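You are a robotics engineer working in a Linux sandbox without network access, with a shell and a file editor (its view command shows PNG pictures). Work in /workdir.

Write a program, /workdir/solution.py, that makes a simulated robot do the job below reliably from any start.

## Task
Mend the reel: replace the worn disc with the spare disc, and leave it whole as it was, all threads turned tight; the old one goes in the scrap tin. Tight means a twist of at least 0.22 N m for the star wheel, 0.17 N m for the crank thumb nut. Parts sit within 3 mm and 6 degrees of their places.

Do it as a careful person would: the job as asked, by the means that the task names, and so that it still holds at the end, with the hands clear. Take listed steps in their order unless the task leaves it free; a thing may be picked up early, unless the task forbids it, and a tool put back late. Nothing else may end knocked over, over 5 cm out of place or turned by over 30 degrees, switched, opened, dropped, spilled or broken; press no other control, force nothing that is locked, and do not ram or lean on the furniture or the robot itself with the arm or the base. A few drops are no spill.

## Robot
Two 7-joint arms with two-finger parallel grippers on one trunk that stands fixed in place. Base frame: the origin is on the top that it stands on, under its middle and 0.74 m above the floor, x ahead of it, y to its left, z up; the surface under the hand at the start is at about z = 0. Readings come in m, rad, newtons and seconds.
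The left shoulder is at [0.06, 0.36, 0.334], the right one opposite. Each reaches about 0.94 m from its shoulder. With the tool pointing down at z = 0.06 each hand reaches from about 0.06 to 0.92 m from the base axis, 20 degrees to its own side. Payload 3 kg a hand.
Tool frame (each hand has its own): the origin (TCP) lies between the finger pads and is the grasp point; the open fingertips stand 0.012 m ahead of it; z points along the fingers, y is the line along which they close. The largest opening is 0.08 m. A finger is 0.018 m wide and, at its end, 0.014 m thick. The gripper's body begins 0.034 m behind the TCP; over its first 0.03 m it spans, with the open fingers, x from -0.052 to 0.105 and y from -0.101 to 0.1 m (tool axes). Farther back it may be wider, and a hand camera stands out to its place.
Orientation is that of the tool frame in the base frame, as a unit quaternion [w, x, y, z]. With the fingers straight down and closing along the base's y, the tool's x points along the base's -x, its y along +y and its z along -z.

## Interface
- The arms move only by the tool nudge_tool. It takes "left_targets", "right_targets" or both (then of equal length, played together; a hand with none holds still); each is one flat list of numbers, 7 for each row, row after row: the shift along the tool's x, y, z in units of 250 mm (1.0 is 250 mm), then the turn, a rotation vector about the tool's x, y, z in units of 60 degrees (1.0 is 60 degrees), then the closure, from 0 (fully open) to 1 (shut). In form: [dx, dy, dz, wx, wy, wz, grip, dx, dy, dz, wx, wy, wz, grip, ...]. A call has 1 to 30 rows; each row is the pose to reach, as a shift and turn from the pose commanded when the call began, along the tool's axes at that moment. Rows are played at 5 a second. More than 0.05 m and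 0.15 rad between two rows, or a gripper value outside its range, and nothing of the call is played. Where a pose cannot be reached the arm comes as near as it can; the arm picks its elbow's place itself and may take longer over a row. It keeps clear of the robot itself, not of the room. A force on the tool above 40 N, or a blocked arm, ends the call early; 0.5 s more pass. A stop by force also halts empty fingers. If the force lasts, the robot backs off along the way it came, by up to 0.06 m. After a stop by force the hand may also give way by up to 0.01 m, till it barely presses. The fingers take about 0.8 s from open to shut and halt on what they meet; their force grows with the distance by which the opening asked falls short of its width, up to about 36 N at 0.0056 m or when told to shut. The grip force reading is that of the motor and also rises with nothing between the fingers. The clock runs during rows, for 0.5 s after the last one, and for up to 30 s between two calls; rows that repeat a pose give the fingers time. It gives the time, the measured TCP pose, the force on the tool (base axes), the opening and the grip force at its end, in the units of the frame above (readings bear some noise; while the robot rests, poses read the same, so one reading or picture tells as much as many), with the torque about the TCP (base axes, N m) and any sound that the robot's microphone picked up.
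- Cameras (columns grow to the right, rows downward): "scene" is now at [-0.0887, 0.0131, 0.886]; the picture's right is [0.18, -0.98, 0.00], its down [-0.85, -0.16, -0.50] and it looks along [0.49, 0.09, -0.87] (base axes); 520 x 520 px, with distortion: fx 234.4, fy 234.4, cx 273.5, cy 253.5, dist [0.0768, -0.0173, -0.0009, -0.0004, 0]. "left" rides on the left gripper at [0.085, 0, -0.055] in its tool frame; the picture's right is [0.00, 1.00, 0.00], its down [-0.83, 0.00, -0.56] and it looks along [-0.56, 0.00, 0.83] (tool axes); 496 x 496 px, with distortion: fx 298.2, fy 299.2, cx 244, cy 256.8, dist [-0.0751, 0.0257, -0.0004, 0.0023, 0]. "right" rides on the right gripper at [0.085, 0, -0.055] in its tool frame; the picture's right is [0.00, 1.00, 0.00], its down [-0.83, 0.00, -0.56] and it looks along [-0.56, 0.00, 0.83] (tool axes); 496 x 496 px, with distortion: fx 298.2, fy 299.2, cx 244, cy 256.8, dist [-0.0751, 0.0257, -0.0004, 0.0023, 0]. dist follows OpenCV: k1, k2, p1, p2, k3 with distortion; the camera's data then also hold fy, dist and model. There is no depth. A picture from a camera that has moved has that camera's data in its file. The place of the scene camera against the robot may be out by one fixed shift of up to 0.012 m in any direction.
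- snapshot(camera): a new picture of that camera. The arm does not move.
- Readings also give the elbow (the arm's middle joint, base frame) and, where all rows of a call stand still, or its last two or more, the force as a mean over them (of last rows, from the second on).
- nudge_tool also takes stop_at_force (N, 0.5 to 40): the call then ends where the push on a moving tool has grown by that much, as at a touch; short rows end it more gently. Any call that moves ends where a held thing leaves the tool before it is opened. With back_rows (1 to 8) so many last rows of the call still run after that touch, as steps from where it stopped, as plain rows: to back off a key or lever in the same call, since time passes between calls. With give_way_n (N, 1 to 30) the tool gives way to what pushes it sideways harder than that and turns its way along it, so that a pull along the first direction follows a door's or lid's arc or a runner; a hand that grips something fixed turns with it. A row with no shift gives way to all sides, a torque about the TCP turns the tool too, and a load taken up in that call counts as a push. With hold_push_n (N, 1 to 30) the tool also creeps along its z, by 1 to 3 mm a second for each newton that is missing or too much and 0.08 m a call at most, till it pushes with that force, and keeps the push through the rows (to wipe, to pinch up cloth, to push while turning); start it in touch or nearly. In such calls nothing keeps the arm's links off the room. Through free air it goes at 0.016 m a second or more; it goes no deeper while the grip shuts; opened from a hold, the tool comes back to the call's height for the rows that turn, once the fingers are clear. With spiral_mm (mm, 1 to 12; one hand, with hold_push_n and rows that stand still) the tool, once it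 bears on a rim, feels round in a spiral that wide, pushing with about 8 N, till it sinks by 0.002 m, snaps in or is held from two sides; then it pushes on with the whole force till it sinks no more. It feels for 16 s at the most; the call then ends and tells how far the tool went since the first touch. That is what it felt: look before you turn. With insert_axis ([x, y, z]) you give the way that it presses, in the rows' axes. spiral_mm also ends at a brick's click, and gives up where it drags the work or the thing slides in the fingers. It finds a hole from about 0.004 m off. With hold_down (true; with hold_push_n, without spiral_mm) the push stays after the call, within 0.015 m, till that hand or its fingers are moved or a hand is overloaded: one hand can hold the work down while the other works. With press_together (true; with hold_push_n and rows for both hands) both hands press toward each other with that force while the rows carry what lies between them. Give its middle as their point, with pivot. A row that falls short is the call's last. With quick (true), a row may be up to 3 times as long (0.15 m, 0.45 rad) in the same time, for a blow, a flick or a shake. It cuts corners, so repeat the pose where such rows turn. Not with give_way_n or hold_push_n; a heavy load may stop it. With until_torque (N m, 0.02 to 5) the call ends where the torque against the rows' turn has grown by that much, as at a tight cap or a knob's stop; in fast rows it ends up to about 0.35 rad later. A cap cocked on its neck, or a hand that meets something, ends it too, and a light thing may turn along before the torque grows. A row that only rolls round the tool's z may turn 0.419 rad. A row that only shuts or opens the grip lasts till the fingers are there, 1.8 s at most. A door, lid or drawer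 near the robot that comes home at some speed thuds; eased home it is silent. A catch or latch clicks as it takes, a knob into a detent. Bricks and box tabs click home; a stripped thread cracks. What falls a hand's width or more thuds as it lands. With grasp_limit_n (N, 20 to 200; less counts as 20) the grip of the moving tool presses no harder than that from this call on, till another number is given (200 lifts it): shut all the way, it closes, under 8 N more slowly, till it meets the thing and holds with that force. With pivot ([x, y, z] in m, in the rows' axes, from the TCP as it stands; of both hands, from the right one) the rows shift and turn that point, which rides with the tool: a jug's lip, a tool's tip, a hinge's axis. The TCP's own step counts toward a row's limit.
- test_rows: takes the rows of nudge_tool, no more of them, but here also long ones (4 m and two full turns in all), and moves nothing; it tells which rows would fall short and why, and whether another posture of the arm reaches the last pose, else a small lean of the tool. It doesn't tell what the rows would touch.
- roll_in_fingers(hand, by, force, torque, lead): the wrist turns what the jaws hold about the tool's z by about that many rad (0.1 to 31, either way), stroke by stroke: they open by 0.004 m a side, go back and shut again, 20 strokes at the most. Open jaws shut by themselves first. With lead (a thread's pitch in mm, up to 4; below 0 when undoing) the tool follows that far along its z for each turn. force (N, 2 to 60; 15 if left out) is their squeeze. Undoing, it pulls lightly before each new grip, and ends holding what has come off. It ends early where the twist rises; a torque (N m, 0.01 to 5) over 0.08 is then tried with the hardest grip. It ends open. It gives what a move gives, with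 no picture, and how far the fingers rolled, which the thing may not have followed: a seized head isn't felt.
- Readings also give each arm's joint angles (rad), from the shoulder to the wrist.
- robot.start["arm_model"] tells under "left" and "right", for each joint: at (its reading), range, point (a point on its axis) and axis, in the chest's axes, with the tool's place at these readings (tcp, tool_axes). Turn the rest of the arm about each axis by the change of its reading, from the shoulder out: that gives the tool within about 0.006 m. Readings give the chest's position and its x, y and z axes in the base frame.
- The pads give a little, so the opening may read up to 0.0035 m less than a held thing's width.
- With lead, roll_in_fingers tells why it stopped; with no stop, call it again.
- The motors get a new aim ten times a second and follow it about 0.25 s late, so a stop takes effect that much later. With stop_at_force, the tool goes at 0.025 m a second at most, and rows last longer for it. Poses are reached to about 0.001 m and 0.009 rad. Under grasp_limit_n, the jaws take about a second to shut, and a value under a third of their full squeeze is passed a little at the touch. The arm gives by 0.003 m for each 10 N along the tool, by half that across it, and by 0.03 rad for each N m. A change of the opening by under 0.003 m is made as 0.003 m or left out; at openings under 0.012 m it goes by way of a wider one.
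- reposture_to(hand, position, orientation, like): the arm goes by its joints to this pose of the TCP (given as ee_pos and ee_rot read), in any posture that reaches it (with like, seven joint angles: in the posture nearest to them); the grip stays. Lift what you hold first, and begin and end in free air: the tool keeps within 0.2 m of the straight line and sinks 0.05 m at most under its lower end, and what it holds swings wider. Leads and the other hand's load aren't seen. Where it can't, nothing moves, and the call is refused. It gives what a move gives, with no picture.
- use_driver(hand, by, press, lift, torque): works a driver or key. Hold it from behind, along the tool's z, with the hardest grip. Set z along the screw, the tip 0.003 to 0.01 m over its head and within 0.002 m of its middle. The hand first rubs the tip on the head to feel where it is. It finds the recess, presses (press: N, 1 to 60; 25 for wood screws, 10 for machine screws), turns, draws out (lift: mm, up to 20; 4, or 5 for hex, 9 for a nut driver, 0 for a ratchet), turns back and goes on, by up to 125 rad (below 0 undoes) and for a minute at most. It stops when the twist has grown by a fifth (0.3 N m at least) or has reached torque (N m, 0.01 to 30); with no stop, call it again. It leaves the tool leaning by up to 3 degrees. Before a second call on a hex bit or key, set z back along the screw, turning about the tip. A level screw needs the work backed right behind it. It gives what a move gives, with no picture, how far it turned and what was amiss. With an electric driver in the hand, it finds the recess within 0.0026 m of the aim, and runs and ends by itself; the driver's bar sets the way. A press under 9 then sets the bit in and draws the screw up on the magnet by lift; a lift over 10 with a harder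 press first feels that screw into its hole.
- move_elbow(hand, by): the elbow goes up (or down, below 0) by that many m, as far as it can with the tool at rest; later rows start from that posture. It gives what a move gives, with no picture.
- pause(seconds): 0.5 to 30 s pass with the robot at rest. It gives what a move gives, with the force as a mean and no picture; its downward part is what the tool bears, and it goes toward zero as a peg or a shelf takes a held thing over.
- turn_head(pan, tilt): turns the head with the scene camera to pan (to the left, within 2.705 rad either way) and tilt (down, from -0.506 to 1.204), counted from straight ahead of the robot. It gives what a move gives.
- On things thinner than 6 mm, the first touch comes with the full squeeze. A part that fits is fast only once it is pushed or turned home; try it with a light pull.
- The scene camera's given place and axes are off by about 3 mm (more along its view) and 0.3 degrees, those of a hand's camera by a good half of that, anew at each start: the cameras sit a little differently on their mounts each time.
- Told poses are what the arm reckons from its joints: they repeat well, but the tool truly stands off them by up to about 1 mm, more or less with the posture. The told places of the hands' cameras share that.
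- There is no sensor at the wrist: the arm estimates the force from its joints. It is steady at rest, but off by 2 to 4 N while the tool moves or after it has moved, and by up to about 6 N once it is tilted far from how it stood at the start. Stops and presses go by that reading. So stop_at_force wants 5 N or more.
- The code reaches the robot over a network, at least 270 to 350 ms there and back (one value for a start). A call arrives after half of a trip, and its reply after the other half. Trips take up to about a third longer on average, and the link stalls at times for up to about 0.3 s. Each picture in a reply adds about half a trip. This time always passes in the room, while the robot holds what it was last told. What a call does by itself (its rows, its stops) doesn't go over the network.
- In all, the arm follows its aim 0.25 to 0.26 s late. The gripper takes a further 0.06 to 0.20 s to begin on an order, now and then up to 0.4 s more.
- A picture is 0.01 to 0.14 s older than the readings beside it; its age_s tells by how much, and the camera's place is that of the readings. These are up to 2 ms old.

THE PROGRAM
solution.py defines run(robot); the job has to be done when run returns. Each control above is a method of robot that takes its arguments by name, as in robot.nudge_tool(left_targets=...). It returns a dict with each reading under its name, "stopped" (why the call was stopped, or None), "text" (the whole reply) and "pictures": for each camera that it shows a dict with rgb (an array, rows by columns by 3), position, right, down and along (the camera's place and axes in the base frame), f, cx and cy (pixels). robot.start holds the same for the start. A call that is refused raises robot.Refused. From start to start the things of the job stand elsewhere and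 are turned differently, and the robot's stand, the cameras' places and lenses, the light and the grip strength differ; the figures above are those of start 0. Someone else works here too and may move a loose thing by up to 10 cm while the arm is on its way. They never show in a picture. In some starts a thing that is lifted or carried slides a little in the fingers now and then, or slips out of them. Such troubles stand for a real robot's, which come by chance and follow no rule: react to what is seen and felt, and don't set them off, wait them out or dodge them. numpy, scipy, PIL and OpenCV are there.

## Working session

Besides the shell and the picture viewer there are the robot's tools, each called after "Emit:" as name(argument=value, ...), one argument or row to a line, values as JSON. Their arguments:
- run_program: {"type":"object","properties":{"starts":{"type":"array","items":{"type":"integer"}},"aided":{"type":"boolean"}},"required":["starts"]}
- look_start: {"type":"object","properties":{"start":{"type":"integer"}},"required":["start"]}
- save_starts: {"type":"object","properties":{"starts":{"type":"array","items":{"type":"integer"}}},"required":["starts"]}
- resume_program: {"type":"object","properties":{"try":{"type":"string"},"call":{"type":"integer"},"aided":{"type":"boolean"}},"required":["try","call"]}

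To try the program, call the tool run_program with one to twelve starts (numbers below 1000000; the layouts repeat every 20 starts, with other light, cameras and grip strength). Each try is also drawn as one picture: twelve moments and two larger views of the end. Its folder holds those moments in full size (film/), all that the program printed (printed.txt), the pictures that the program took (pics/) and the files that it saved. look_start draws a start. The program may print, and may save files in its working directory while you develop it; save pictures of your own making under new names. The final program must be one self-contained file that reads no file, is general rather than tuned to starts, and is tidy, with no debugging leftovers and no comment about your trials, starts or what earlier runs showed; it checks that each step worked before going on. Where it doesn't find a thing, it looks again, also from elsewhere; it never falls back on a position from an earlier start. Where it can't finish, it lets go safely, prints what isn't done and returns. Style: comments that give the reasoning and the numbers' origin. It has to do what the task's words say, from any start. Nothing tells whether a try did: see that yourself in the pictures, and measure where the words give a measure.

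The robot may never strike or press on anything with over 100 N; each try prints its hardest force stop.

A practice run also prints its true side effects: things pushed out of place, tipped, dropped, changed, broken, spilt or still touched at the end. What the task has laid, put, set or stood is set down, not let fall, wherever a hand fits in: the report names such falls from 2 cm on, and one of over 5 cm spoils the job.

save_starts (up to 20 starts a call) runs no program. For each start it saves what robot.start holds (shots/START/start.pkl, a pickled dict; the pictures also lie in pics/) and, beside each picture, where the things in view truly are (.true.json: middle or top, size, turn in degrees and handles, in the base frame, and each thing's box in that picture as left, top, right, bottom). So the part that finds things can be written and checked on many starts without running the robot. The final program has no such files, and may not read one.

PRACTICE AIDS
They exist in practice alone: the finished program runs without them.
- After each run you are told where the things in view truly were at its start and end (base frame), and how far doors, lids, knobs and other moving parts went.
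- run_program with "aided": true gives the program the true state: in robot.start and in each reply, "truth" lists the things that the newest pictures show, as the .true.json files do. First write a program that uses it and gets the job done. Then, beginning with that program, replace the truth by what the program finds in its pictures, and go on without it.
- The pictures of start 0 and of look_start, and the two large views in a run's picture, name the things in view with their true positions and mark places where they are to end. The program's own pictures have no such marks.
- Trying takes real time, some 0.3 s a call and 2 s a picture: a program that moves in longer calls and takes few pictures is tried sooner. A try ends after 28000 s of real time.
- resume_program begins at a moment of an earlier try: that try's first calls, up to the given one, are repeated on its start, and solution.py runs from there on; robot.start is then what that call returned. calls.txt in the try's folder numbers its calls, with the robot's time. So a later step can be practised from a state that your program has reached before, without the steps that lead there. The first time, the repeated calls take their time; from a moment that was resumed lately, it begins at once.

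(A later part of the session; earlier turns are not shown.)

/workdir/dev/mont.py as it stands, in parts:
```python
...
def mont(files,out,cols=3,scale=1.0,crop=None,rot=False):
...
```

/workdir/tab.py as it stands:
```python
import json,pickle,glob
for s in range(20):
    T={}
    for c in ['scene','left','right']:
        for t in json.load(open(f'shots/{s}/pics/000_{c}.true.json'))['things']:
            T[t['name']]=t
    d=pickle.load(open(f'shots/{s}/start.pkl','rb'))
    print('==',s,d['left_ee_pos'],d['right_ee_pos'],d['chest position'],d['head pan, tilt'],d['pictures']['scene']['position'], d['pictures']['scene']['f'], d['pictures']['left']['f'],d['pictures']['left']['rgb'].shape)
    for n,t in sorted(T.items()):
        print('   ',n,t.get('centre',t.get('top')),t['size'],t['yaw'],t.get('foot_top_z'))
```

```bash
cd /workdir; python tab.py; cat dev/e11.py; cat dev/mont.py; cat shots/0/pics/*scene.true.json | head -120
```

```text
== 0 [0.4711, 0.2354, 0.4083] [0.5384, -0.1457, 0.4312] [0.0001, -0.0001, 0.334] [0.182, 1.049] [-0.0887  0.0131  0.886 ] 234.4 298.2 (496, 496, 3)
    crank thumb nut [0.352, 0.1, 0.177] [0.025, 0.025, 0.016] -90.0 [0.169, 0.185]
    drag cover [0.352, 0.1, 0.115] [0.055, 0.054, 0.036] -90.0 [0.097, 0.133]
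    leaflet [0.576, 0.19, 0.133] [0.42, 0.193, 0.265] -92.0 [0.0, 0.265]
    reel crank [0.352, 0.087, 0.18] [0.106, 0.022, 0.038] -90.0 [0.161, 0.199]
    scrap tin [0.417, -0.176, 0.014] [0.11, 0.09, 0.028] -106.0 [0.0, 0.028]
    spare disc [0.291, -0.066, 0.005] [0.046, 0.046, 0.009] 71.0 [0.0, 0.009]
    star wheel [0.352, 0.098, 0.154] [0.051, 0.053, 0.011] -90.0 [0.149, 0.16]
    troll scrap [0.417, -0.176, 0.004] [0.104, 0.084] -106.0 None
== 1 [0.4764, 0.2099, 0.4831] [0.5883, -0.2704, 0.3744] [0.0001, -0.0001, 0.334] [0.096, 0.986] [-0.0833  0.0074  0.8907] 253.2 298.2 (496, 496, 3)
    crank thumb nut [0.55, 0.002, 0.177] [0.025, 0.025, 0.016] 0.0 [0.169, 0.185]
    drag cover [0.55, 0.002, 0.115] [0.055, 0.054, 0.036] 0.0 [0.097, 0.133]
    leaflet [0.547, 0.297, 0.133] [0.42, 0.193, 0.265] -3.0 [0.0, 0.265]
    reel crank [0.563, 0.002, 0.18] [0.106, 0.022, 0.038] 0.0 [0.161, 0.199]
    spacer sleeve [0.55, 0.002, 0.141] [0.018, 0.018, 0.016] 0.0 [0.133, 0.149]
    spare disc [0.777, -0.142, 0.005] [0.046, 0.046, 0.009] -66.0 [0.0, 0.009]
    star wheel [0.552, 0.002, 0.154] [0.051, 0.053, 0.011] 0.0 [0.149, 0.16]
    troll scrap [0.703, 0.055, 0.004] [0.104, 0.084] -143.0 None
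== 2 [0.5676, 0.2144, 0.4645] [0.4933, -0.1785, 0.3909] [-0.0, -0.0001, 0.334] [0.03, 0.902] [-0.0772  0.0025  0.8975] 247.2 298.2 (496, 496, 3)
    crank thumb nut [0.55, 0.002, 0.177] [0.025, 0.025, 0.016] 0.0 [0.169, 0.185]
    drag cover [0.55, 0.002, 0.115] [0.055, 0.054, 0.036] 0.0 [0.097, 0.133]
    leaflet [0.465, 0.312, 0.133] [0.42, 0.193, 0.265] 3.0 [0.0, 0.265]
    reel crank [0.563, 0.002, 0.18] [0.106, 0.022, 0.038] 0.0 [0.161, 0.199]
    spacer sleeve [0.55, 0.002, 0.141] [0.018, 0.018, 0.016] 0.0 [0.133, 0.149]
    spare disc [0.554, -0.118, 0.005] [0.046, 0.046, 0.009] -75.0 [0.0, 0.009]
    star wheel [0.552, 0.002, 0.154] [0.051, 0.053, 0.011] 0.0 [0.149, 0.16]
    troll scrap [0.753, -0.048, 0.004] [0.104, 0.084] 172.0 None
== 3 [0.5073, 0.2849, 0.4722] [0.6112, -0.203, 0.4088] [-0.0001, -0.0, 0.334] [0.091, 1.107] [-0.0922  0.0062  0.882 ] 245.5 298.2 (496, 496, 3)
    crank thumb nut [0.352, 0.1, 0.177] [0.025, 0.025, 0.016] -90.0 [0.169, 0.185]
    drag cover [0.352, 0.1, 0.115] [0.055, 0.054, 0.036] -90.0 [0.097, 0.133]
    leaflet [0.619, -0.011, 0.133] [0.42, 0.193, 0.265] -99.0 [0.0, 0.265]
    reel crank [0.352, 0.087, 0.18] [0.106, 0.022, 0.038] -90.0 [0.161, 0.199]
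    spare disc [0.207, -0.069, 0.005] [0.046, 0.046, 0.009] 92.0 [0.0, 0.009]
    star wheel [0.352, 0.098, 0.154] [0.051, 0.053, 0.011] -90.0 [0.149, 0.16]
    troll scrap [0.406, -0.123, 0.004] [0.104, 0.084] -111.0 None
== 4 [0.537, 0.2734, 0.3993] [0.5759, -0.3116, 0.441] [0.0, -0.0001, 0.334] [-0.22, 0.997] [-0.0855 -0.0166  0.8898] 213.6 298.2 (496, 496, 3)
    crank thumb nut [0.55, 0.002, 0.177] [0.025, 0.025, 0.016] 0.0 [0.169, 0.185]
    drag cover [0.55, 0.002, 0.115] [0.055, 0.054, 0.036] 0.0 [0.097, 0.133]
    leaflet [0.642, 0.305, 0.133] [0.42, 0.193, 0.265] 2.0 [0.0, 0.265]
    reel crank [0.563, 0.002, 0.18] [0.106, 0.022, 0.038] 0.0 [0.161, 0.199]
    spacer sleeve [0.55, 0.002, 0.141] [0.018, 0.018, 0.016] 0.0 [0.133, 0.149]
    spare disc [0.699, -0.135, 0.005] [0.046, 0.046, 0.009] -60.0 [0.0, 0.009]
    star wheel [0.552, 0.002, 0.154] [0.051, 0.053, 0.011] 0.0 [0.149, 0.16]
    troll scrap [0.712, 0.055, 0.004] [0.104, 0.084] 11.0 None
== 5 [0.4633, 0.2702, 0.4444] [0.5435, -0.1734, 0.4321] [0.0001, -0.0002, 0.334] [0.216, 1.011] [-0.0865  0.0163  0.8888] 210.4 298.2 (496, 496, 3)
    crank thumb nut [0.352, 0.1, 0.177] [0.025, 0.025, 0.016] -90.0 [0.169, 0.185]
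    drag cover [0.352, 0.1, 0.115] [0.055, 0.054, 0.036] -90.0 [0.097, 0.133]
    leaflet [0.65, 0.019, 0.133] [0.42, 0.193, 0.265] -96.0 [0.0, 0.265]
    reel crank [0.352, 0.087, 0.18] [0.106, 0.022, 0.038] -90.0 [0.161, 0.199]
    spare disc [0.283, -0.096, 0.005] [0.046, 0.046, 0.009] 169.0 [0.0, 0.009]
    star wheel [0.352, 0.098, 0.154] [0.051, 0.053, 0.011] -90.0 [0.149, 0.16]
    troll scrap [0.424, -0.036, 0.004] [0.104, 0.084] -97.0 None
== 6 [0.5282, 0.1524, 0.4815] [0.4997, -0.1973, 0.4019] [-0.0, 0.0, 0.334] [-0.093, 0.88] [-0.0761 -0.0078  0.8993] 245.2 298.2 (496, 496, 3)
    crank thumb nut [0.55, 0.002, 0.177] [0.025, 0.025, 0.016] 0.0 [0.169, 0.185]
    drag cover [0.55, 0.002, 0.115] [0.055, 0.054, 0.036] 0.0 [0.097, 0.133]
    leaflet [0.539, 0.29, 0.133] [0.42, 0.193, 0.265] 4.0 [0.0, 0.265]
    reel crank [0.563, 0.002, 0.18] [0.106, 0.022, 0.038] 0.0 [0.161, 0.199]
    spacer sleeve [0.55, 0.002, 0.141] [0.018, 0.018, 0.016] 0.0 [0.133, 0.149]
    spare disc [0.607, -0.113, 0.005] [0.046, 0.046, 0.009] 160.0 [0.0, 0.009]
    star wheel [0.552, 0.002, 0.154] [0.051, 0.053, 0.011] 0.0 [0.149, 0.16]
    troll scrap [0.718, -0.011, 0.004] [0.104, 0.084] -12.0 None
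== 7 [0.5563, 0.3824, 0.4172] [0.629, -0.1377, 0.4527] [-0.0001, 0.0001, 0.3339] [0.003, 1.201] [-9.98e-02  2.00e-04  8.76e-01] 261.8 298.2 (496, 496, 3)
    crank thumb nut [0.352, 0.1, 0.177] [0.025, 0.025, 0.016] -90.0 [0.169, 0.185]
    drag cover [0.352, 0.1, 0.115] [0.055, 0.054, 0.036] -90.0 [0.097, 0.133]
    leaflet [0.62, 0.01, 0.133] [0.42, 0.193, 0.265] -75.0 [0.0, 0.265]
    reel crank [0.352, 0.087, 0.18] [0.106, 0.022, 0.038] -90.0 [0.161, 0.199]
    spare disc [0.272, 0.026, 0.005] [0.046, 0.046, 0.009] 23.0 [0.0, 0.009]
    star wheel [0.352, 0.098, 0.154] [0.051, 0.053, 0.011] -90.0 [0.149, 0.16]
    troll scrap [0.256, -0.161, 0.004] [0.104, 0.084] -147.0 None
== 8 [0.5828, 0.3625, 0.481] [0.4807, -0.0687, 0.3836] [-0.0001, -0.0001, 0.3342] [-0.127, 1.136] [-0.095  -0.0083  0.88  ] 197.7 298.2 (496, 496, 3)
    crank thumb nut [0.302, 0.15, 0.177] [0.025, 0.025, 0.016] -90.0 [0.169, 0.185]
    drag cover [0.302, 0.15, 0.115] [0.055, 0.054, 0.036] -90.0 [0.097, 0.133]
    leaflet [0.559, 0.063, 0.133] [0.42, 0.193, 0.265] -88.0 [0.0, 0.265]
    reel crank [0.302, 0.137, 0.18] [0.106, 0.022, 0.038] -90.0 [0.161, 0.199]
    scrap tin [0.31, -0.026, 0.014] [0.11, 0.09, 0.028] 117.0 [0.0, 0.028]
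    spare disc [0.304, -0.159, 0.005] [0.046, 0.046, 0.009] 125.0 [0.0, 0.009]
    star wheel [0.302, 0.148, 0.154] [0.051, 0.053, 0.011] -90.0 [0.149, 0.16]
    troll scrap [0.31, -0.026, 0.004] [0.104, 0.084] 117.0 None
== 9 [0.4324, 0.3822, 0.3878] [0.6258, -0.1156, 0.3785] [-0.0001, 0.0, 0.334] [-0.01, 1.084] [-9.020e-02 -7.000e-04  8.835e-01] 208.5 298.2 (496, 496, 3)
    crank thumb nut [0.302, 0.15, 0.177] [0.025, 0.025, 0.016] -90.0 [0.169, 0.185]
    drag cover [0.302, 0.15, 0.115] [0.055, 0.054, 0.036] -90.0 [0.097, 0.133]
    leaflet [0.572, 0.197, 0.133] [0.42, 0.193, 0.265] -86.0 [0.0, 0.265]
    reel crank [0.302, 0.137, 0.18] [0.106, 0.022, 0.038] -90.0 [0.161, 0.199]
    scrap tin [0.378, -0.116, 0.014] [0.11, 0.09, 0.028] -75.0 [0.0, 0.028]
    spare disc [0.332, 0.005, 0.005] [0.046, 0.046, 0.009] -41.0 [0.0, 0.009]
    star wheel [0.302, 0.148, 0.154] [0.051, 0.053, 0.011] -90.0 [0.149, 0.16]
    troll scrap [0.378, -0.116, 0.004] [0.104, 0.084] -75.0 None
== 10 [0.5201, 0.272, 0.4647] [0.6341, -0.1548, 0.4573] [-0.0, -0.0, 0.334] [0.0, 1.093] [-9.090e-02  1.000e-04  8.829e-01] 212.2 298.2 (496, 496, 3)
    crank thumb nut [0.352, 0.1, 0.177] [0.025, 0.025, 0.016] -90.0 [0.169, 0.185]
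    drag cover [0.352, 0.1, 0.115] [0.055, 0.054, 0.036] -90.0 [0.097, 0.133]
    leaflet [0.62, 0.169, 0.133] [0.42, 0.193, 0.265] -94.0 [0.0, 0.265]
    reel crank [0.352, 0.087, 0.18] [0.106, 0.022, 0.038] -90.0 [0.161, 0.199]
    spare disc [0.258, -0.078, 0.005] [0.046, 0.046, 0.009] 153.0 [0.0, 0.009]
    star wheel [0.352, 0.098, 0.154] [0.051, 0.053, 0.011] -90.0 [0.149, 0.16]
    troll scrap [0.387, -0.055, 0.004] [0.104, 0.084] 122.0 None
== 11 [0.5167, 0.404, 0.4637] [0.5663, -0.1026, 0.4829] [0.0001, 0.0001, 0.334] [-0.012, 1.079] [-0.0898 -0.0009  0.8839] 236.8 298.2 (496, 496, 3)
    crank thumb nut [0.352, 0.1, 0.177] [0.025, 0.025, 0.016] -90.0 [0.169, 0.185]
    drag cover [0.352, 0.1, 0.115] [0.055, 0.054, 0.036] -90.0 [0.097, 0.133]
    reel crank [0.352, 0.087, 0.18] [0.106, 0.022, 0.038] -90.0 [0.161, 0.199]
    spare disc [0.282, 0.08, 0.005] [0.046, 0.046, 0.009] 166.0 [0.0, 0.009]
    star wheel [0.352, 0.098, 0.154] [0.051, 0.053, 0.011] -90.0 [0.149, 0.16]
    troll scrap [0.365, -0.131, 0.004] [0.104, 0.084] -166.0 None
== 12 [0.4918, 0.4943, 0.3752] [0.5287, -0.0839, 0.3945] [-0.0002, -0.0, 0.334] [0.164, 1.126] [-0.0944  0.0109  0.8807] 256.2 298.2 (496, 496, 3)
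    crank thumb nut [0.352, 0.2, 0.177] [0.025, 0.025, 0.016] -90.0 [0.169, 0.185]
    drag cover [0.352, 0.2, 0.115] [0.055, 0.054, 0.036] -90.0 [0.097, 0.133]
    leaflet [0.622, 0.323, 0.133] [0.42, 0.193, 0.265] -97.0 [0.0, 0.265]
    reel crank [0.352, 0.187, 0.18] [0.106, 0.022, 0.038] -90.0 [0.161, 0.199]
    spare disc [0.414, 0.0, 0.005] [0.046, 0.046, 0.009] -119.0 [0.0, 0.009]
    star wheel [0.352, 0.198, 0.154] [0.051, 0.053, 0.011] -90.0 [0.149, 0.16]
    troll scrap [0.247, -0.135, 0.004] [0.104, 0.084] -29.0 None
== 13 [0.5348, 0.2764, 0.3916] [0.5853, -0.2356, 0.3882] [0.0002, -0.0002, 0.3339] [0.159, 1.089] [-0.0914  0.0109  0.8833] 197.3 298.2 (496, 496, 3)
    crank thumb nut [0.352, 0.1, 0.177] [0.025, 0.025, 0.016] -90.0 [0.169, 0.185]
    drag cover [0.352, 0.1, 0.115] [0.055, 0.054, 0.036] -90.0 [0.097, 0.133]
    leaflet [0.657, 0.139, 0.133] [0.42, 0.193, 0.265] -89.0 [0.0, 0.265]
    reel crank [0.352, 0.087, 0.18] [0.106, 0.022, 0.038] -90.0 [0.161, 0.199]
    scrap tin [0.443, -0.056, 0.014] [0.11, 0.09, 0.028] 98.0 [0.0, 0.028]
    spare disc [0.32, -0.103, 0.005] [0.046, 0.046, 0.009] -94.0 [0.0, 0.009]
    star wheel [0.352, 0.098, 0.154] [0.051, 0.053, 0.011] -90.0 [0.149, 0.16]
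    troll scrap [0.443, -0.056, 0.004] [0.104, 0.084] 98.0 None
== 14 [0.6229, 0.2129, 0.3807] [0.5354, -0.2278, 0.4239] [-0.0001, -0.0, 0.3341] [-0.033, 0.831] [-0.0728 -0.0029  0.9035] 202.1 298.2 (496, 496, 3)
    crank thumb nut [0.55, 0.002, 0.177] [0.025, 0.025, 0.016] 0.0 [0.169, 0.185]
    drag cover [0.55, 0.002, 0.115] [0.055, 0.054, 0.036] 0.0 [0.097, 0.133]
    leaflet [0.546, 0.27, 0.133] [0.42, 0.193, 0.265] -7.0 [0.0, 0.265]
    reel crank [0.563, 0.002, 0.18] [0.106, 0.022, 0.038] 0.0 [0.161, 0.199]
    spacer sleeve [0.55, 0.002, 0.141] [0.018, 0.018, 0.016] 0.0 [0.133, 0.149]
    spare disc [0.745, 0.009, 0.005] [0.046, 0.046, 0.009] -89.0 [0.0, 0.009]
    star wheel [0.552, 0.002, 0.154] [0.051, 0.053, 0.011] 0.0 [0.149, 0.16]
    troll scrap [0.879, -0.131, 0.004] [0.104, 0.084] 176.0 None
== 15 [0.555, 0.2869, 0.427] [0.6029, -0.2348, 0.4451] [0.0001, 0.0001, 0.334] [0.204, 0.986] [-0.0845  0.0157  0.8908] 233.8 298.2 (496, 496, 3)
    crank thumb nut [0.55, 0.002, 0.177] [0.025, 0.025, 0.016] 0.0 [0.169, 0.185]
    drag cover [0.55, 0.002, 0.115] [0.055, 0.054, 0.036] 0.0 [0.097, 0.133]
    leaflet [0.589, 0.256, 0.133] [0.42, 0.193, 0.265] -16.0 [0.0, 0.265]
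    reel crank [0.563, 0.002, 0.18] [0.106, 0.022, 0.038] 0.0 [0.161, 0.199]
    spacer sleeve [0.55, 0.002, 0.141] [0.018, 0.018, 0.016] 0.0 [0.133, 0.149]
    spare disc [0.667, 0.029, 0.005] [0.046, 0.046, 0.009] 87.0 [0.0, 0.009]
    star wheel [0.552, 0.002, 0.154] [0.051, 0.053, 0.011] 0.0 [0.149, 0.16]
    troll scrap [0.601, -0.104, 0.004] [0.104, 0.084] -156.0 None
== 16 [0.4653, 0.2956, 0.393] [0.5594, -0.13, 0.3924] [0.0002, -0.0001, 0.3339] [-0.028, 1.192] [-0.0991 -0.0016  0.8765] 259.4 298.2 (496, 496, 3)
    crank thumb nut [0.302, 0.15, 0.177] [0.025, 0.025, 0.016] -90.0 [0.169, 0.185]
    drag cover [0.302, 0.15, 0.115] [0.055, 0.054, 0.036] -90.0 [0.097, 0.133]
    leaflet [0.521, 0.271, 0.133] [0.42, 0.193, 0.265] -87.0 [0.0, 0.265]
    reel crank [0.302, 0.137, 0.18] [0.106, 0.022, 0.038] -90.0 [0.161, 0.199]
    scrap tin [0.409, -0.123, 0.014] [0.11, 0.09, 0.028] -114.0 [0.0, 0.028]
    spare disc [0.276, 0.002, 0.005] [0.046, 0.046, 0.009] -100.0 [0.0, 0.009]
    star wheel [0.302, 0.148, 0.154] [0.051, 0.053, 0.011] -90.0 [0.149, 0.16]
    troll scrap [0.409, -0.123, 0.004] [0.104, 0.084] -114.0 None
== 17 [0.5441, 0.1973, 0.4681] [0.4843, -0.2329, 0.4052] [0.0001, 0.0, 0.334] [0.079, 0.85] [-0.0741  0.0067  0.902 ] 267.8 298.2 (496, 496, 3)
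    crank thumb nut [0.55, 0.002, 0.177] [0.025, 0.025, 0.016] 0.0 [0.169, 0.185]
    drag cover [0.55, 0.002, 0.115] [0.055, 0.054, 0.036] 0.0 [0.097, 0.133]
    leaflet [0.53, 0.306, 0.133] [0.42, 0.193, 0.265] 4.0 [0.0, 0.265]
    reel crank [0.563, 0.002, 0.18] [0.106, 0.022, 0.038] 0.0 [0.161, 0.199]
    spacer sleeve [0.55, 0.002, 0.141] [0.018, 0.018, 0.016] 0.0 [0.133, 0.149]
    spare disc [0.719, -0.126, 0.005] [0.046, 0.046, 0.009] 104.0 [0.0, 0.009]
    star wheel [0.552, 0.002, 0.154] [0.051, 0.053, 0.011] 0.0 [0.149, 0.16]
    troll scrap [0.712, 0.086, 0.004] [0.104, 0.084] -172.0 None
== 18 [0.4356, 0.2864, 0.4809] [0.5186, -0.1343, 0.4086] [0.0001, 0.0001, 0.334] [-0.086, 1.183] [-0.0985 -0.0053  0.877 ] 196.3 298.2 (496, 496, 3)
    crank thumb nut [0.302, 0.05, 0.177] [0.025, 0.025, 0.016] -90.0 [0.169, 0.185]
    drag cover [0.302, 0.05, 0.115] [0.055, 0.054, 0.036] -90.0 [0.097, 0.133]
    leaflet [0.577, 0.157, 0.133] [0.42, 0.193, 0.265] -106.0 [0.0, 0.265]
    reel crank [0.302, 0.037, 0.18] [0.106, 0.022, 0.038] -90.0 [0.161, 0.199]
    spare disc [0.313, -0.058, 0.005] [0.046, 0.046, 0.009] 117.0 [0.0, 0.009]
    star wheel [0.302, 0.048, 0.154] [0.051, 0.053, 0.011] -90.0 [0.149, 0.16]
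    troll scrap [0.172, 0.004, 0.004] [0.104, 0.084] 115.0 None
== 19 [0.5889, 0.26, 0.3936] [0.586, -0.2268, 0.4366] [0.0001, -0.0001, 0.3341] [-0.009, 1.077] [-8.96e-02 -6.00e-04  8.84e-01] 256.3 298.2 (496, 496, 3)
    crank thumb nut [0.352, 0.1, 0.177] [0.025, 0.025, 0.016] -90.0 [0.169, 0.185]
    drag cover [0.352, 0.1, 0.115] [0.055, 0.054, 0.036] -90.0 [0.097, 0.133]
    leaflet [0.614, 0.1, 0.133] [0.42, 0.193, 0.265] -78.0 [0.0, 0.265]
    reel crank [0.352, 0.087, 0.18] [0.106, 0.022, 0.038] -90.0 [0.161, 0.199]
    spare disc [0.425, -0.081, 0.005] [0.046, 0.046, 0.009] 88.0 [0.0, 0.009]
    star wheel [0.352, 0.098, 0.154] [0.051, 0.053, 0.011] -90.0 [0.149, 0.16]
    troll scrap [0.313, -0.13, 0.004] [0.104, 0.084] 4.0 None
def star(robot):
    for t in robot.snapshot(camera='right')['truth']:
        if 'star' in t['name']: print('    star', t['yaw'], t['foot_top_z'], t['tilt']); return t
def run(robot):
    A = Arm(robot, 'right'); A.grip = 1
    c = np.array([0.3524, 0.1004, 0]); y0, y1 = -18, 198
    z = 0.1645; cur = 111.2
    P = lambda z, y, g: (c + [0,0,z], down(D(y)), g)
    A.goto(*P(z, cur, 1)[:2])
    for k in range(14):
        if k:
            A.play([P(z, y0, 1), P(z, y0, G(0.066))] + arc(c, y0, y1, z, z, G(0.066), step=22)[:6])
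            A.play(arc(c, y0, y1, z, z, G(0.066), step=22)[6:]); A.sync(); A.goto(*P(z, y1, 0)[:2])
            A.play([P(z, y1, 1)] * 2); cur = y1
        cc = A.p.copy()
        for a, b in ((cur, 90), (90, y0)):
            A.play(arc(cc, a, b, z, z, 1, step=4 if k > 5 else 22), until_torque=0.3); A.show('turned %d' % k)
            if A.last['stopped']: break
        star(robot)
        if A.last['stopped']: break
        z -= 0.00075
    for i in range(25):
        A.goto(R=Rot.from_euler('z', D(-1.5)).as_matrix() @ A.R, hold=1); A.show('step'); 
        if i % 3 == 2: star(robot)
        if len(A.last) != len(robot.start): print([ (k, v) for k, v in A.last.items() if k not in robot.start])
import sys,cv2,numpy as np
def mont(files,out,cols=3,scale=1.0,crop=None,rot=False):
    ims=[]
    for f in files:
        im=cv2.imread(f) if isinstance(f,str) else f
        if crop: im=im[crop[1]:crop[3],crop[0]:crop[2]]
        if rot: im=im[::-1,::-1]
        im=cv2.resize(im,None,fx=scale,fy=scale,interpolation=cv2.INTER_CUBIC)
        if isinstance(f,str): cv2.putText(im,'/'.join(f.split('/')[-3::2]).replace('.png',''),(3,14),0,0.5,(0,255,255),1)
        ims.append(im)
    h=max(i.shape[0] for i in ims); w=max(i.shape[1] for i in ims)
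    ims=[np.pad(i,((0,h-i.shape[0]),(0,w-i.shape[1]),(0,0))) for i in ims]
    while len(ims)%cols: ims.append(np.zeros_like(ims[0]))
    cv2.imwrite(out,np.vstack([np.hstack(ims[i:i+cols]) for i in range(0,len(ims),cols)]))
if __name__=='__main__':
    import argparse
    a=argparse.ArgumentParser(); a.add_argument('files',nargs='+'); a.add_argument('-o',default='/workdir/pics/m.png'); a.add_argument('-c',type=int,default=3); a.add_argument('-s',type=float,default=1); a.add_argument('--crop',type=int,nargs=4); a.add_argument('-r',action='store_true')
    a=a.parse_args(); mont(a.files,a.o,a.c,a.s,a.crop,a.r)
{"time_s": 0.0, "things": [{"name": "spare disc", "centre": [0.291, -0.066, 0.005], "size": [0.046, 0.046, 0.009], "yaw": 71.0, "tilt": 0, "foot_top_z": [0.0, 0.009], "box": [305, 279, 316, 290]}, {"name": "drag cover", "centre": [0.352, 0.1, 0.115], "size": [0.055, 0.054, 0.036], "yaw": -90.0, "tilt": 0, "foot_top_z": [0.097, 0.133], "box": [265, 248, 280, 260]}, {"name": "reel crank", "centre": [0.352, 0.087, 0.18], "size": [0.106, 0.022, 0.038], "yaw": -90.0, "tilt": 0, "foot_top_z": [0.161, 0.199], "box": [261, 238, 290, 250]}, {"name": "star wheel", "centre": [0.352, 0.098, 0.154], "size": [0.051, 0.053, 0.011], "yaw": -90.0, "tilt": 0, "foot_top_z": [0.149, 0.16], "box": [266, 240, 279, 253]}, {"name": "crank thumb nut", "centre": [0.352, 0.1, 0.177], "size": [0.025, 0.025, 0.016], "yaw": -90.0, "tilt": 0, "foot_top_z": [0.169, 0.185], "box": [269, 239, 276, 246]}, {"name": "troll scrap", "top": [0.417, -0.176, 0.004], "size": [0.104, 0.084], "yaw": -106.0}, {"name": "leaflet", "centre": [0.576, 0.19, 0.133], "size": [0.42, 0.193, 0.265], "yaw": -92.0, "tilt": 0, "foot_top_z": [0.0, 0.265], "box": [210, 158, 317, 245]}, {"name": "scrap tin", "centre": [0.417,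 -0.176, 0.014], "size": [0.11, 0.09, 0.028], "yaw": -106.0, "tilt": 0, "foot_top_z": [0.0, 0.028], "box": [325, 246, 356, 274]}]}
```

```bash
cd /workdir; ls runs/*/pics | head -300 | tr '\n' ' '; ls pics; python - <<'E'
import sys; sys.path.insert(0,'dev')
from mont import mont
mont([f'shots/{s}/pics/000_scene.png' for s in range(20)],'pics/m.png',5,1.4,crop=(130,120,420,400))
E
```

```text
runs/002_start1/pics: 000_left.json 000_left.png 000_right.json 000_right.png 000_scene.json 000_scene.png  runs/003_start0/pics: 000_left.json 000_left.png 000_right.json 000_right.png 000_scene.json 000_scene.png 002_left.json 002_left.png 004_left.json 004_left.png 007_left.json 007_left.png 009_left.json 009_left.png 011_left.json 011_left.png 014_left.json 014_left.png 019_left.json 019_left.png  runs/004_start0/pics: 000_left.json 000_left.png 000_right.json 000_right.png 000_scene.json 000_scene.png 002_left.json 002_left.png 004_left.json 004_left.png 010_left.json 010_left.png 013_left.json 013_left.png 021_right.json 021_right.png 023_right.json 023_right.png 024_left.json 024_left.png 027_right.json 027_right.png 028_left.json 028_left.png 030_right.json 030_right.png  runs/005_start0/pics: 000_left.json 000_left.png 000_right.json 000_right.png 000_scene.json 000_scene.png 009_left.json 009_left.png 010_right.json 010_right.png 053_left.json 053_left.png 054_right.json 054_right.png  runs/006_start0/pics: 000_left.json 000_left.png 000_right.json 000_right.png 000_scene.json 000_scene.png 060_right.json 060_right.png 062_right.json 062_right.png 070_right.json 070_right.png 074_right.json 074_right.png 077_right.json 077_right.png 084_right.json 084_right.png 091_right.json 091_right.png 096_right.json 096_right.png 098_right.json 098_right.png  runs/007_start0/pics: 085_right.json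 085_right.png 359_right.json 359_right.png 363_right.json 363_right.png 365_right.json 365_right.png  runs/008_start0/pics: 086_right.json 086_right.png 094_right.json 094_right.png 126_right.json 126_right.png 130_right.json 130_right.png 158_right.json 158_right.png 185_right.json 185_right.png 199_right.json 199_right.png 202_right.json 202_right.png  runs/009_start0/pics: 203_right.json 203_right.png 210_right.json 210_right.png 216_right.json 216_right.png 222_right.json 222_right.png 225_right.json 225_right.png 233_right.json 233_right.png 237_left.json 237_left.png 239_left.json 239_left.png 241_left.json 241_left.png  runs/010_start0/pics: 247_right.json 247_right.png 254_right.json 254_right.png 256_right.json 256_right.png 260_right.json 260_right.png  runs/011_start0/pics: 262_right.json 262_right.png 269_right.json 269_right.png 273_right.json 273_right.png 278_right.json 278_right.png 281_right.json 281_right.png 287_right.json 287_right.png 289_right.json 289_right.png 293_right.json 293_right.png 301_right.json 301_right.png 304_right.json 304_right.png 310_right.json 310_right.png  runs/012_start0/pics: 291_right.json 291_right.png 294_right.json 294_right.png 296_right.json 296_right.png 298_right.json 298_right.png 300_right.json 300_right.png 303_right.json 303_right.png 305_right.json 305_right.png 307_right.json 307_right.png 309_right.json 309_right.png 311_right.json 311_right.png 313_right.json 313_right.png 315_right.json 315_right.png 317_right.json 317_right.png 319_right.json 319_right.png  runs/013_start0/pics: 204_right.json 204_right.png 211_right.json 211_right.png 213_right.json 213_right.png 216_right.json 216_right.png 224_right.json 224_right.png 231_right.json 231_right.png 239_right.json 239_right.png 245_right.json 245_right.png  runs/014_start0/pics: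 246_right.json 246_right.png 250_right.json 250_right.png 258_right.json 258_right.png 266_right.json 266_right.png 273_right.json 273_right.png 281_right.json 281_right.png 288_right.json 288_right.png 296_right.json 296_right.png 302_right.json 302_right.png 306_right.json 306_right.png 310_right.json 310_right.png 315_right.json 315_right.png 319_right.json 319_right.png 323_right.json 323_right.png 327_right.json 327_right.png 331_right.json 331_right.png 335_right.json 335_right.png all_scene.png
m1.png
m2.png
```

View /workdir/pics/m.png

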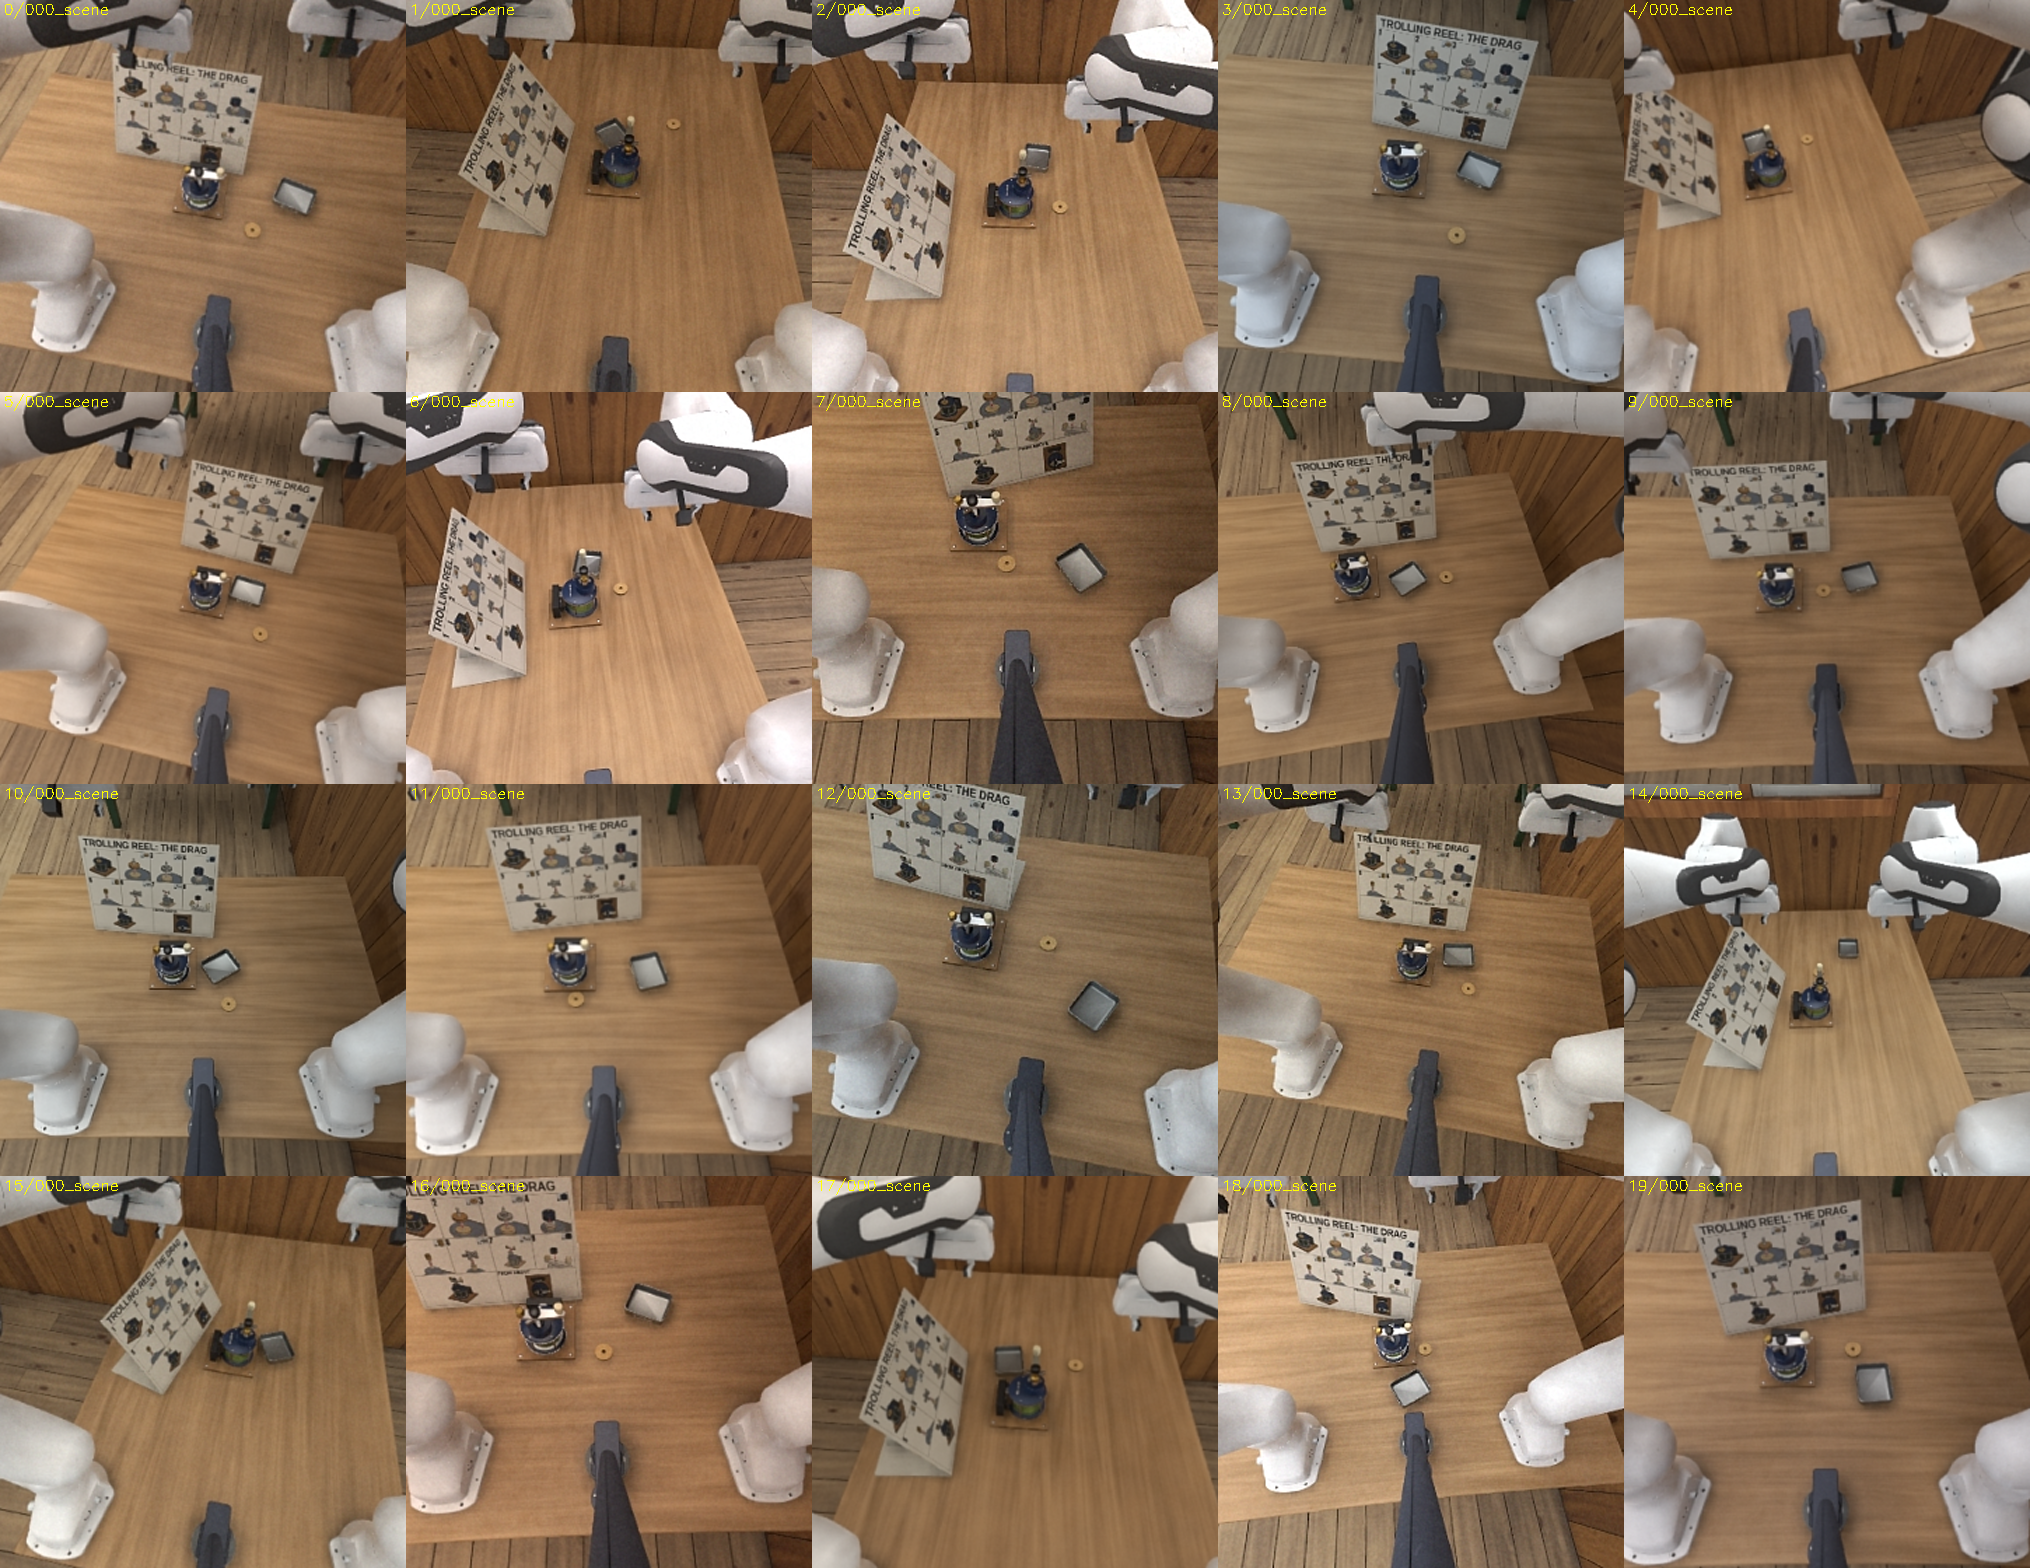

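```bash
cd /workdir; python dev/mont.py runs/006_start0/pics/{060,062,070,074,077,084}_right.png runs/008_start0/pics/{086,094,126,199,202}_right.png runs/009_start0/pics/{203,210,216,222,225}_right.png -c 4
```

```text
(no output)
```

View /workdir/pics/m.png

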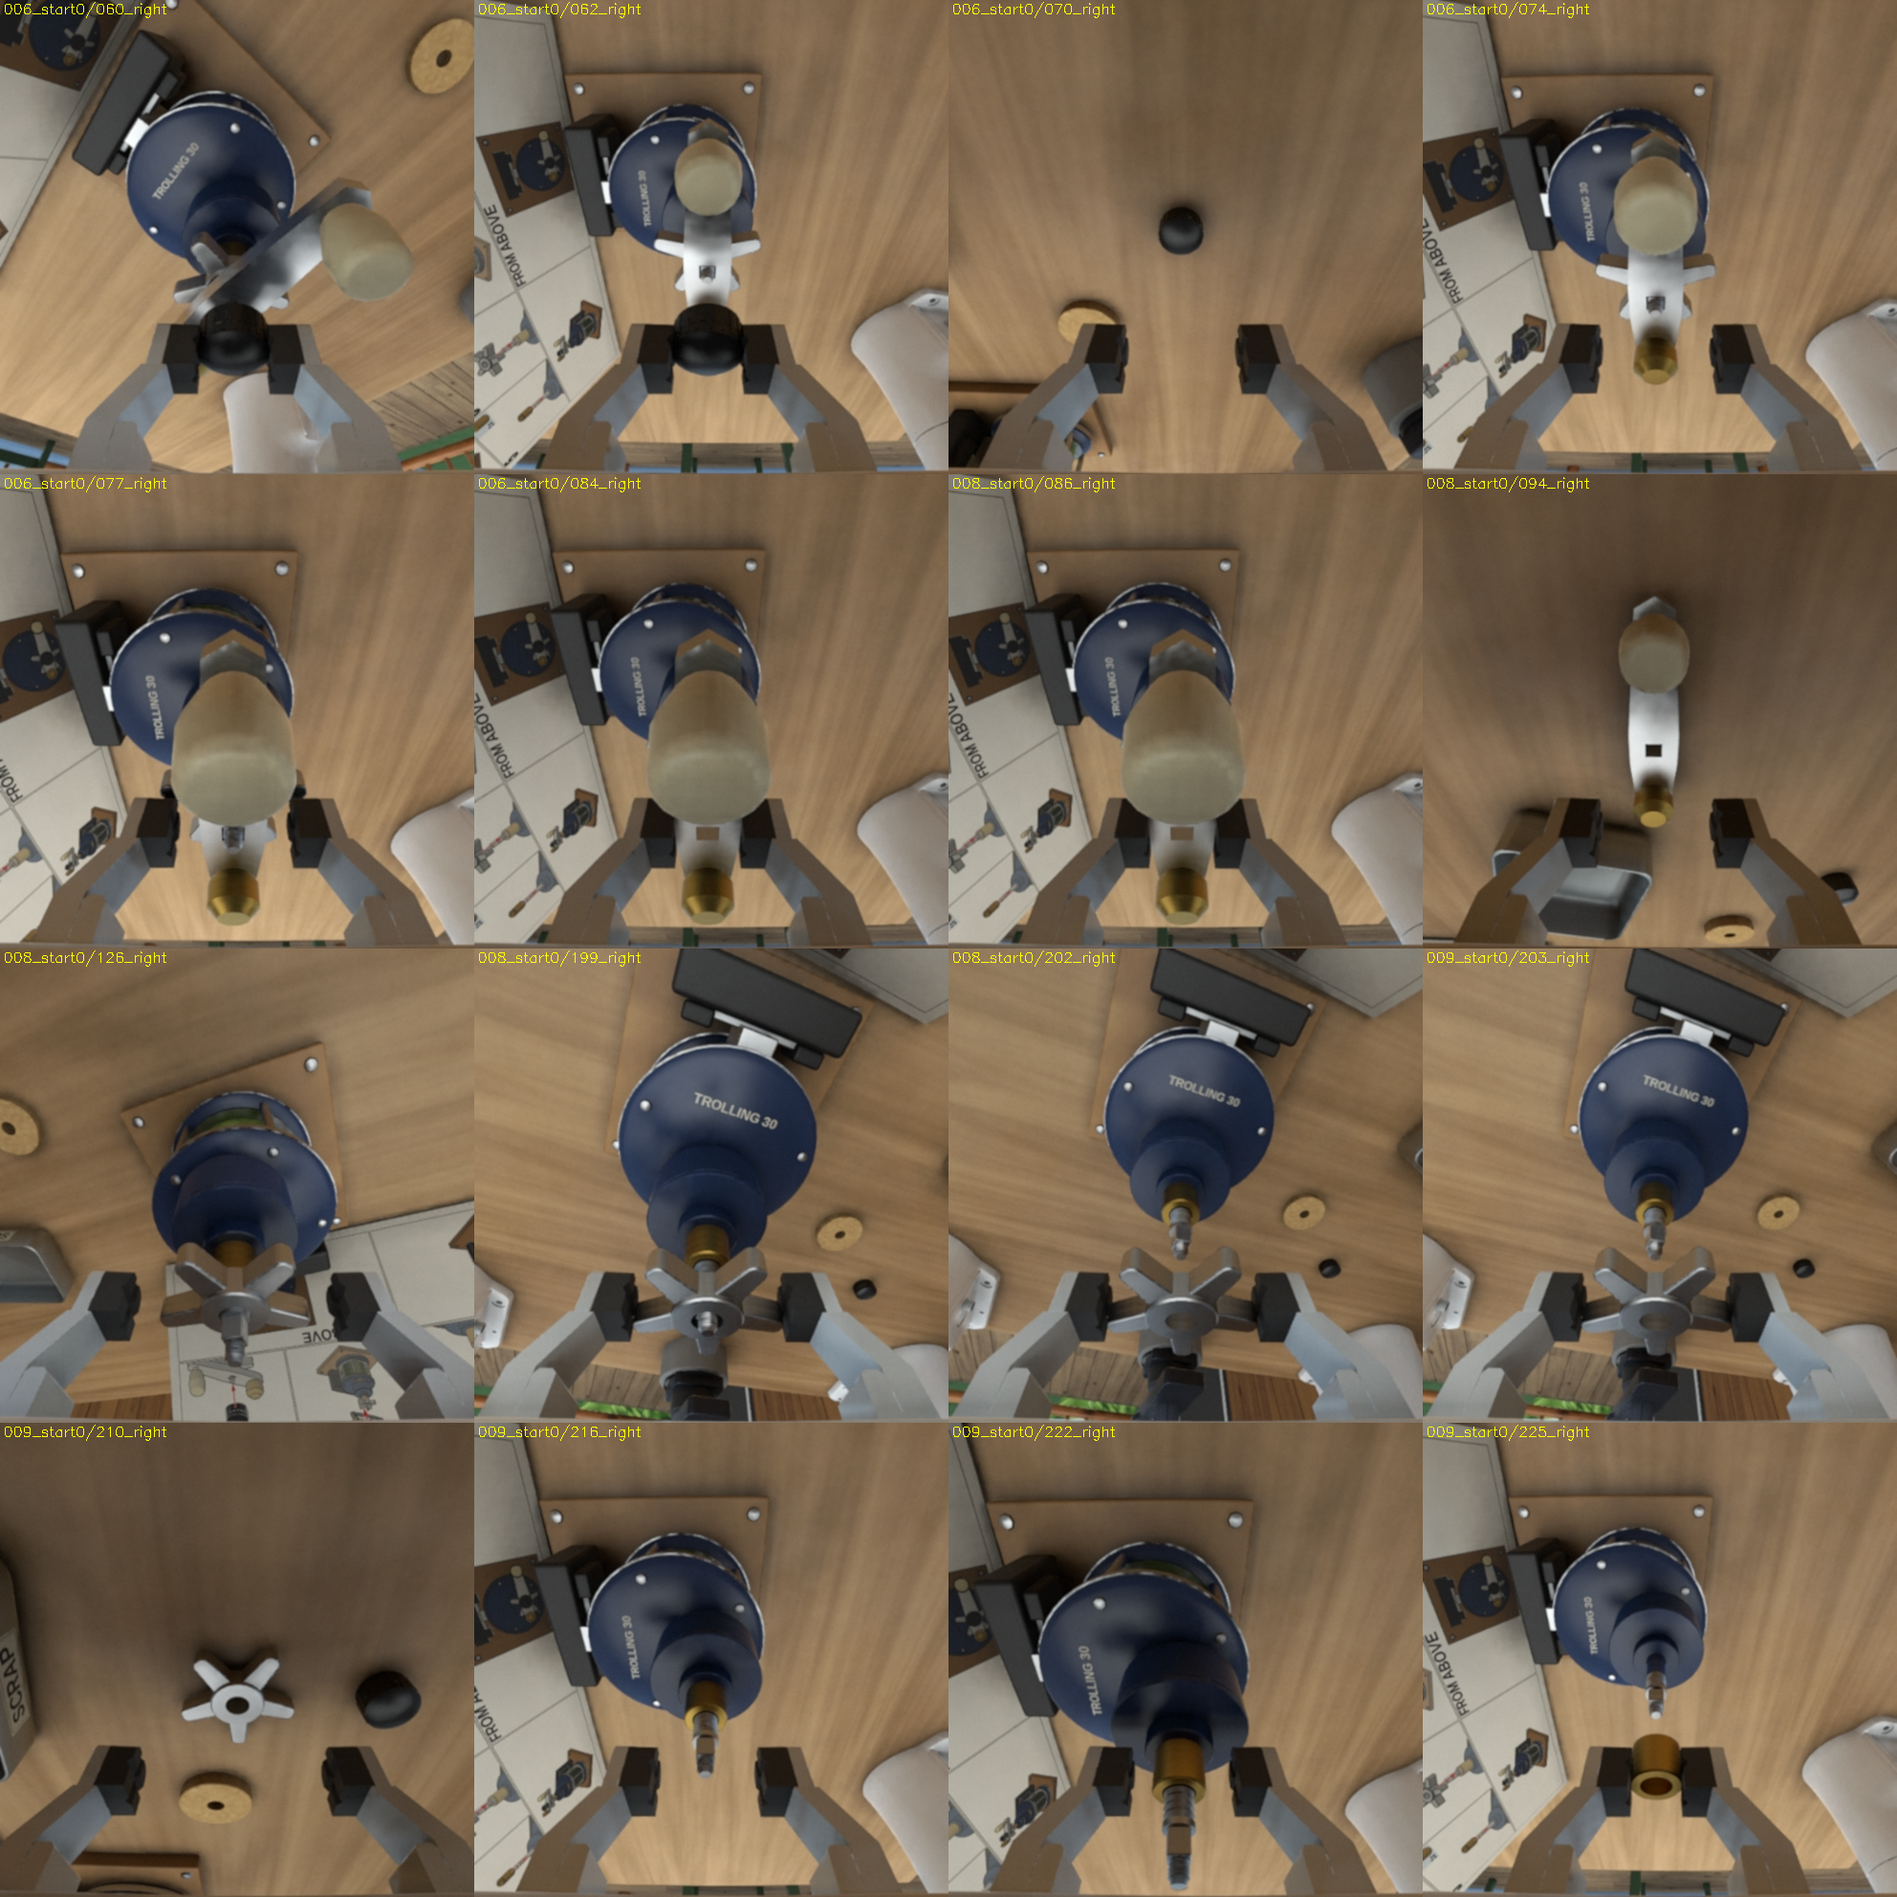

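```bash
cd /workdir; python dev/mont.py runs/010_start0/pics/*_right.png runs/011_start0/pics/{262,269,273,278,281,287}_right.png runs/012_start0/pics/{291,298,319}_right.png runs/003_start0/pics/{002,004,007}_left.png -c 4
```

```text
(no output)
```

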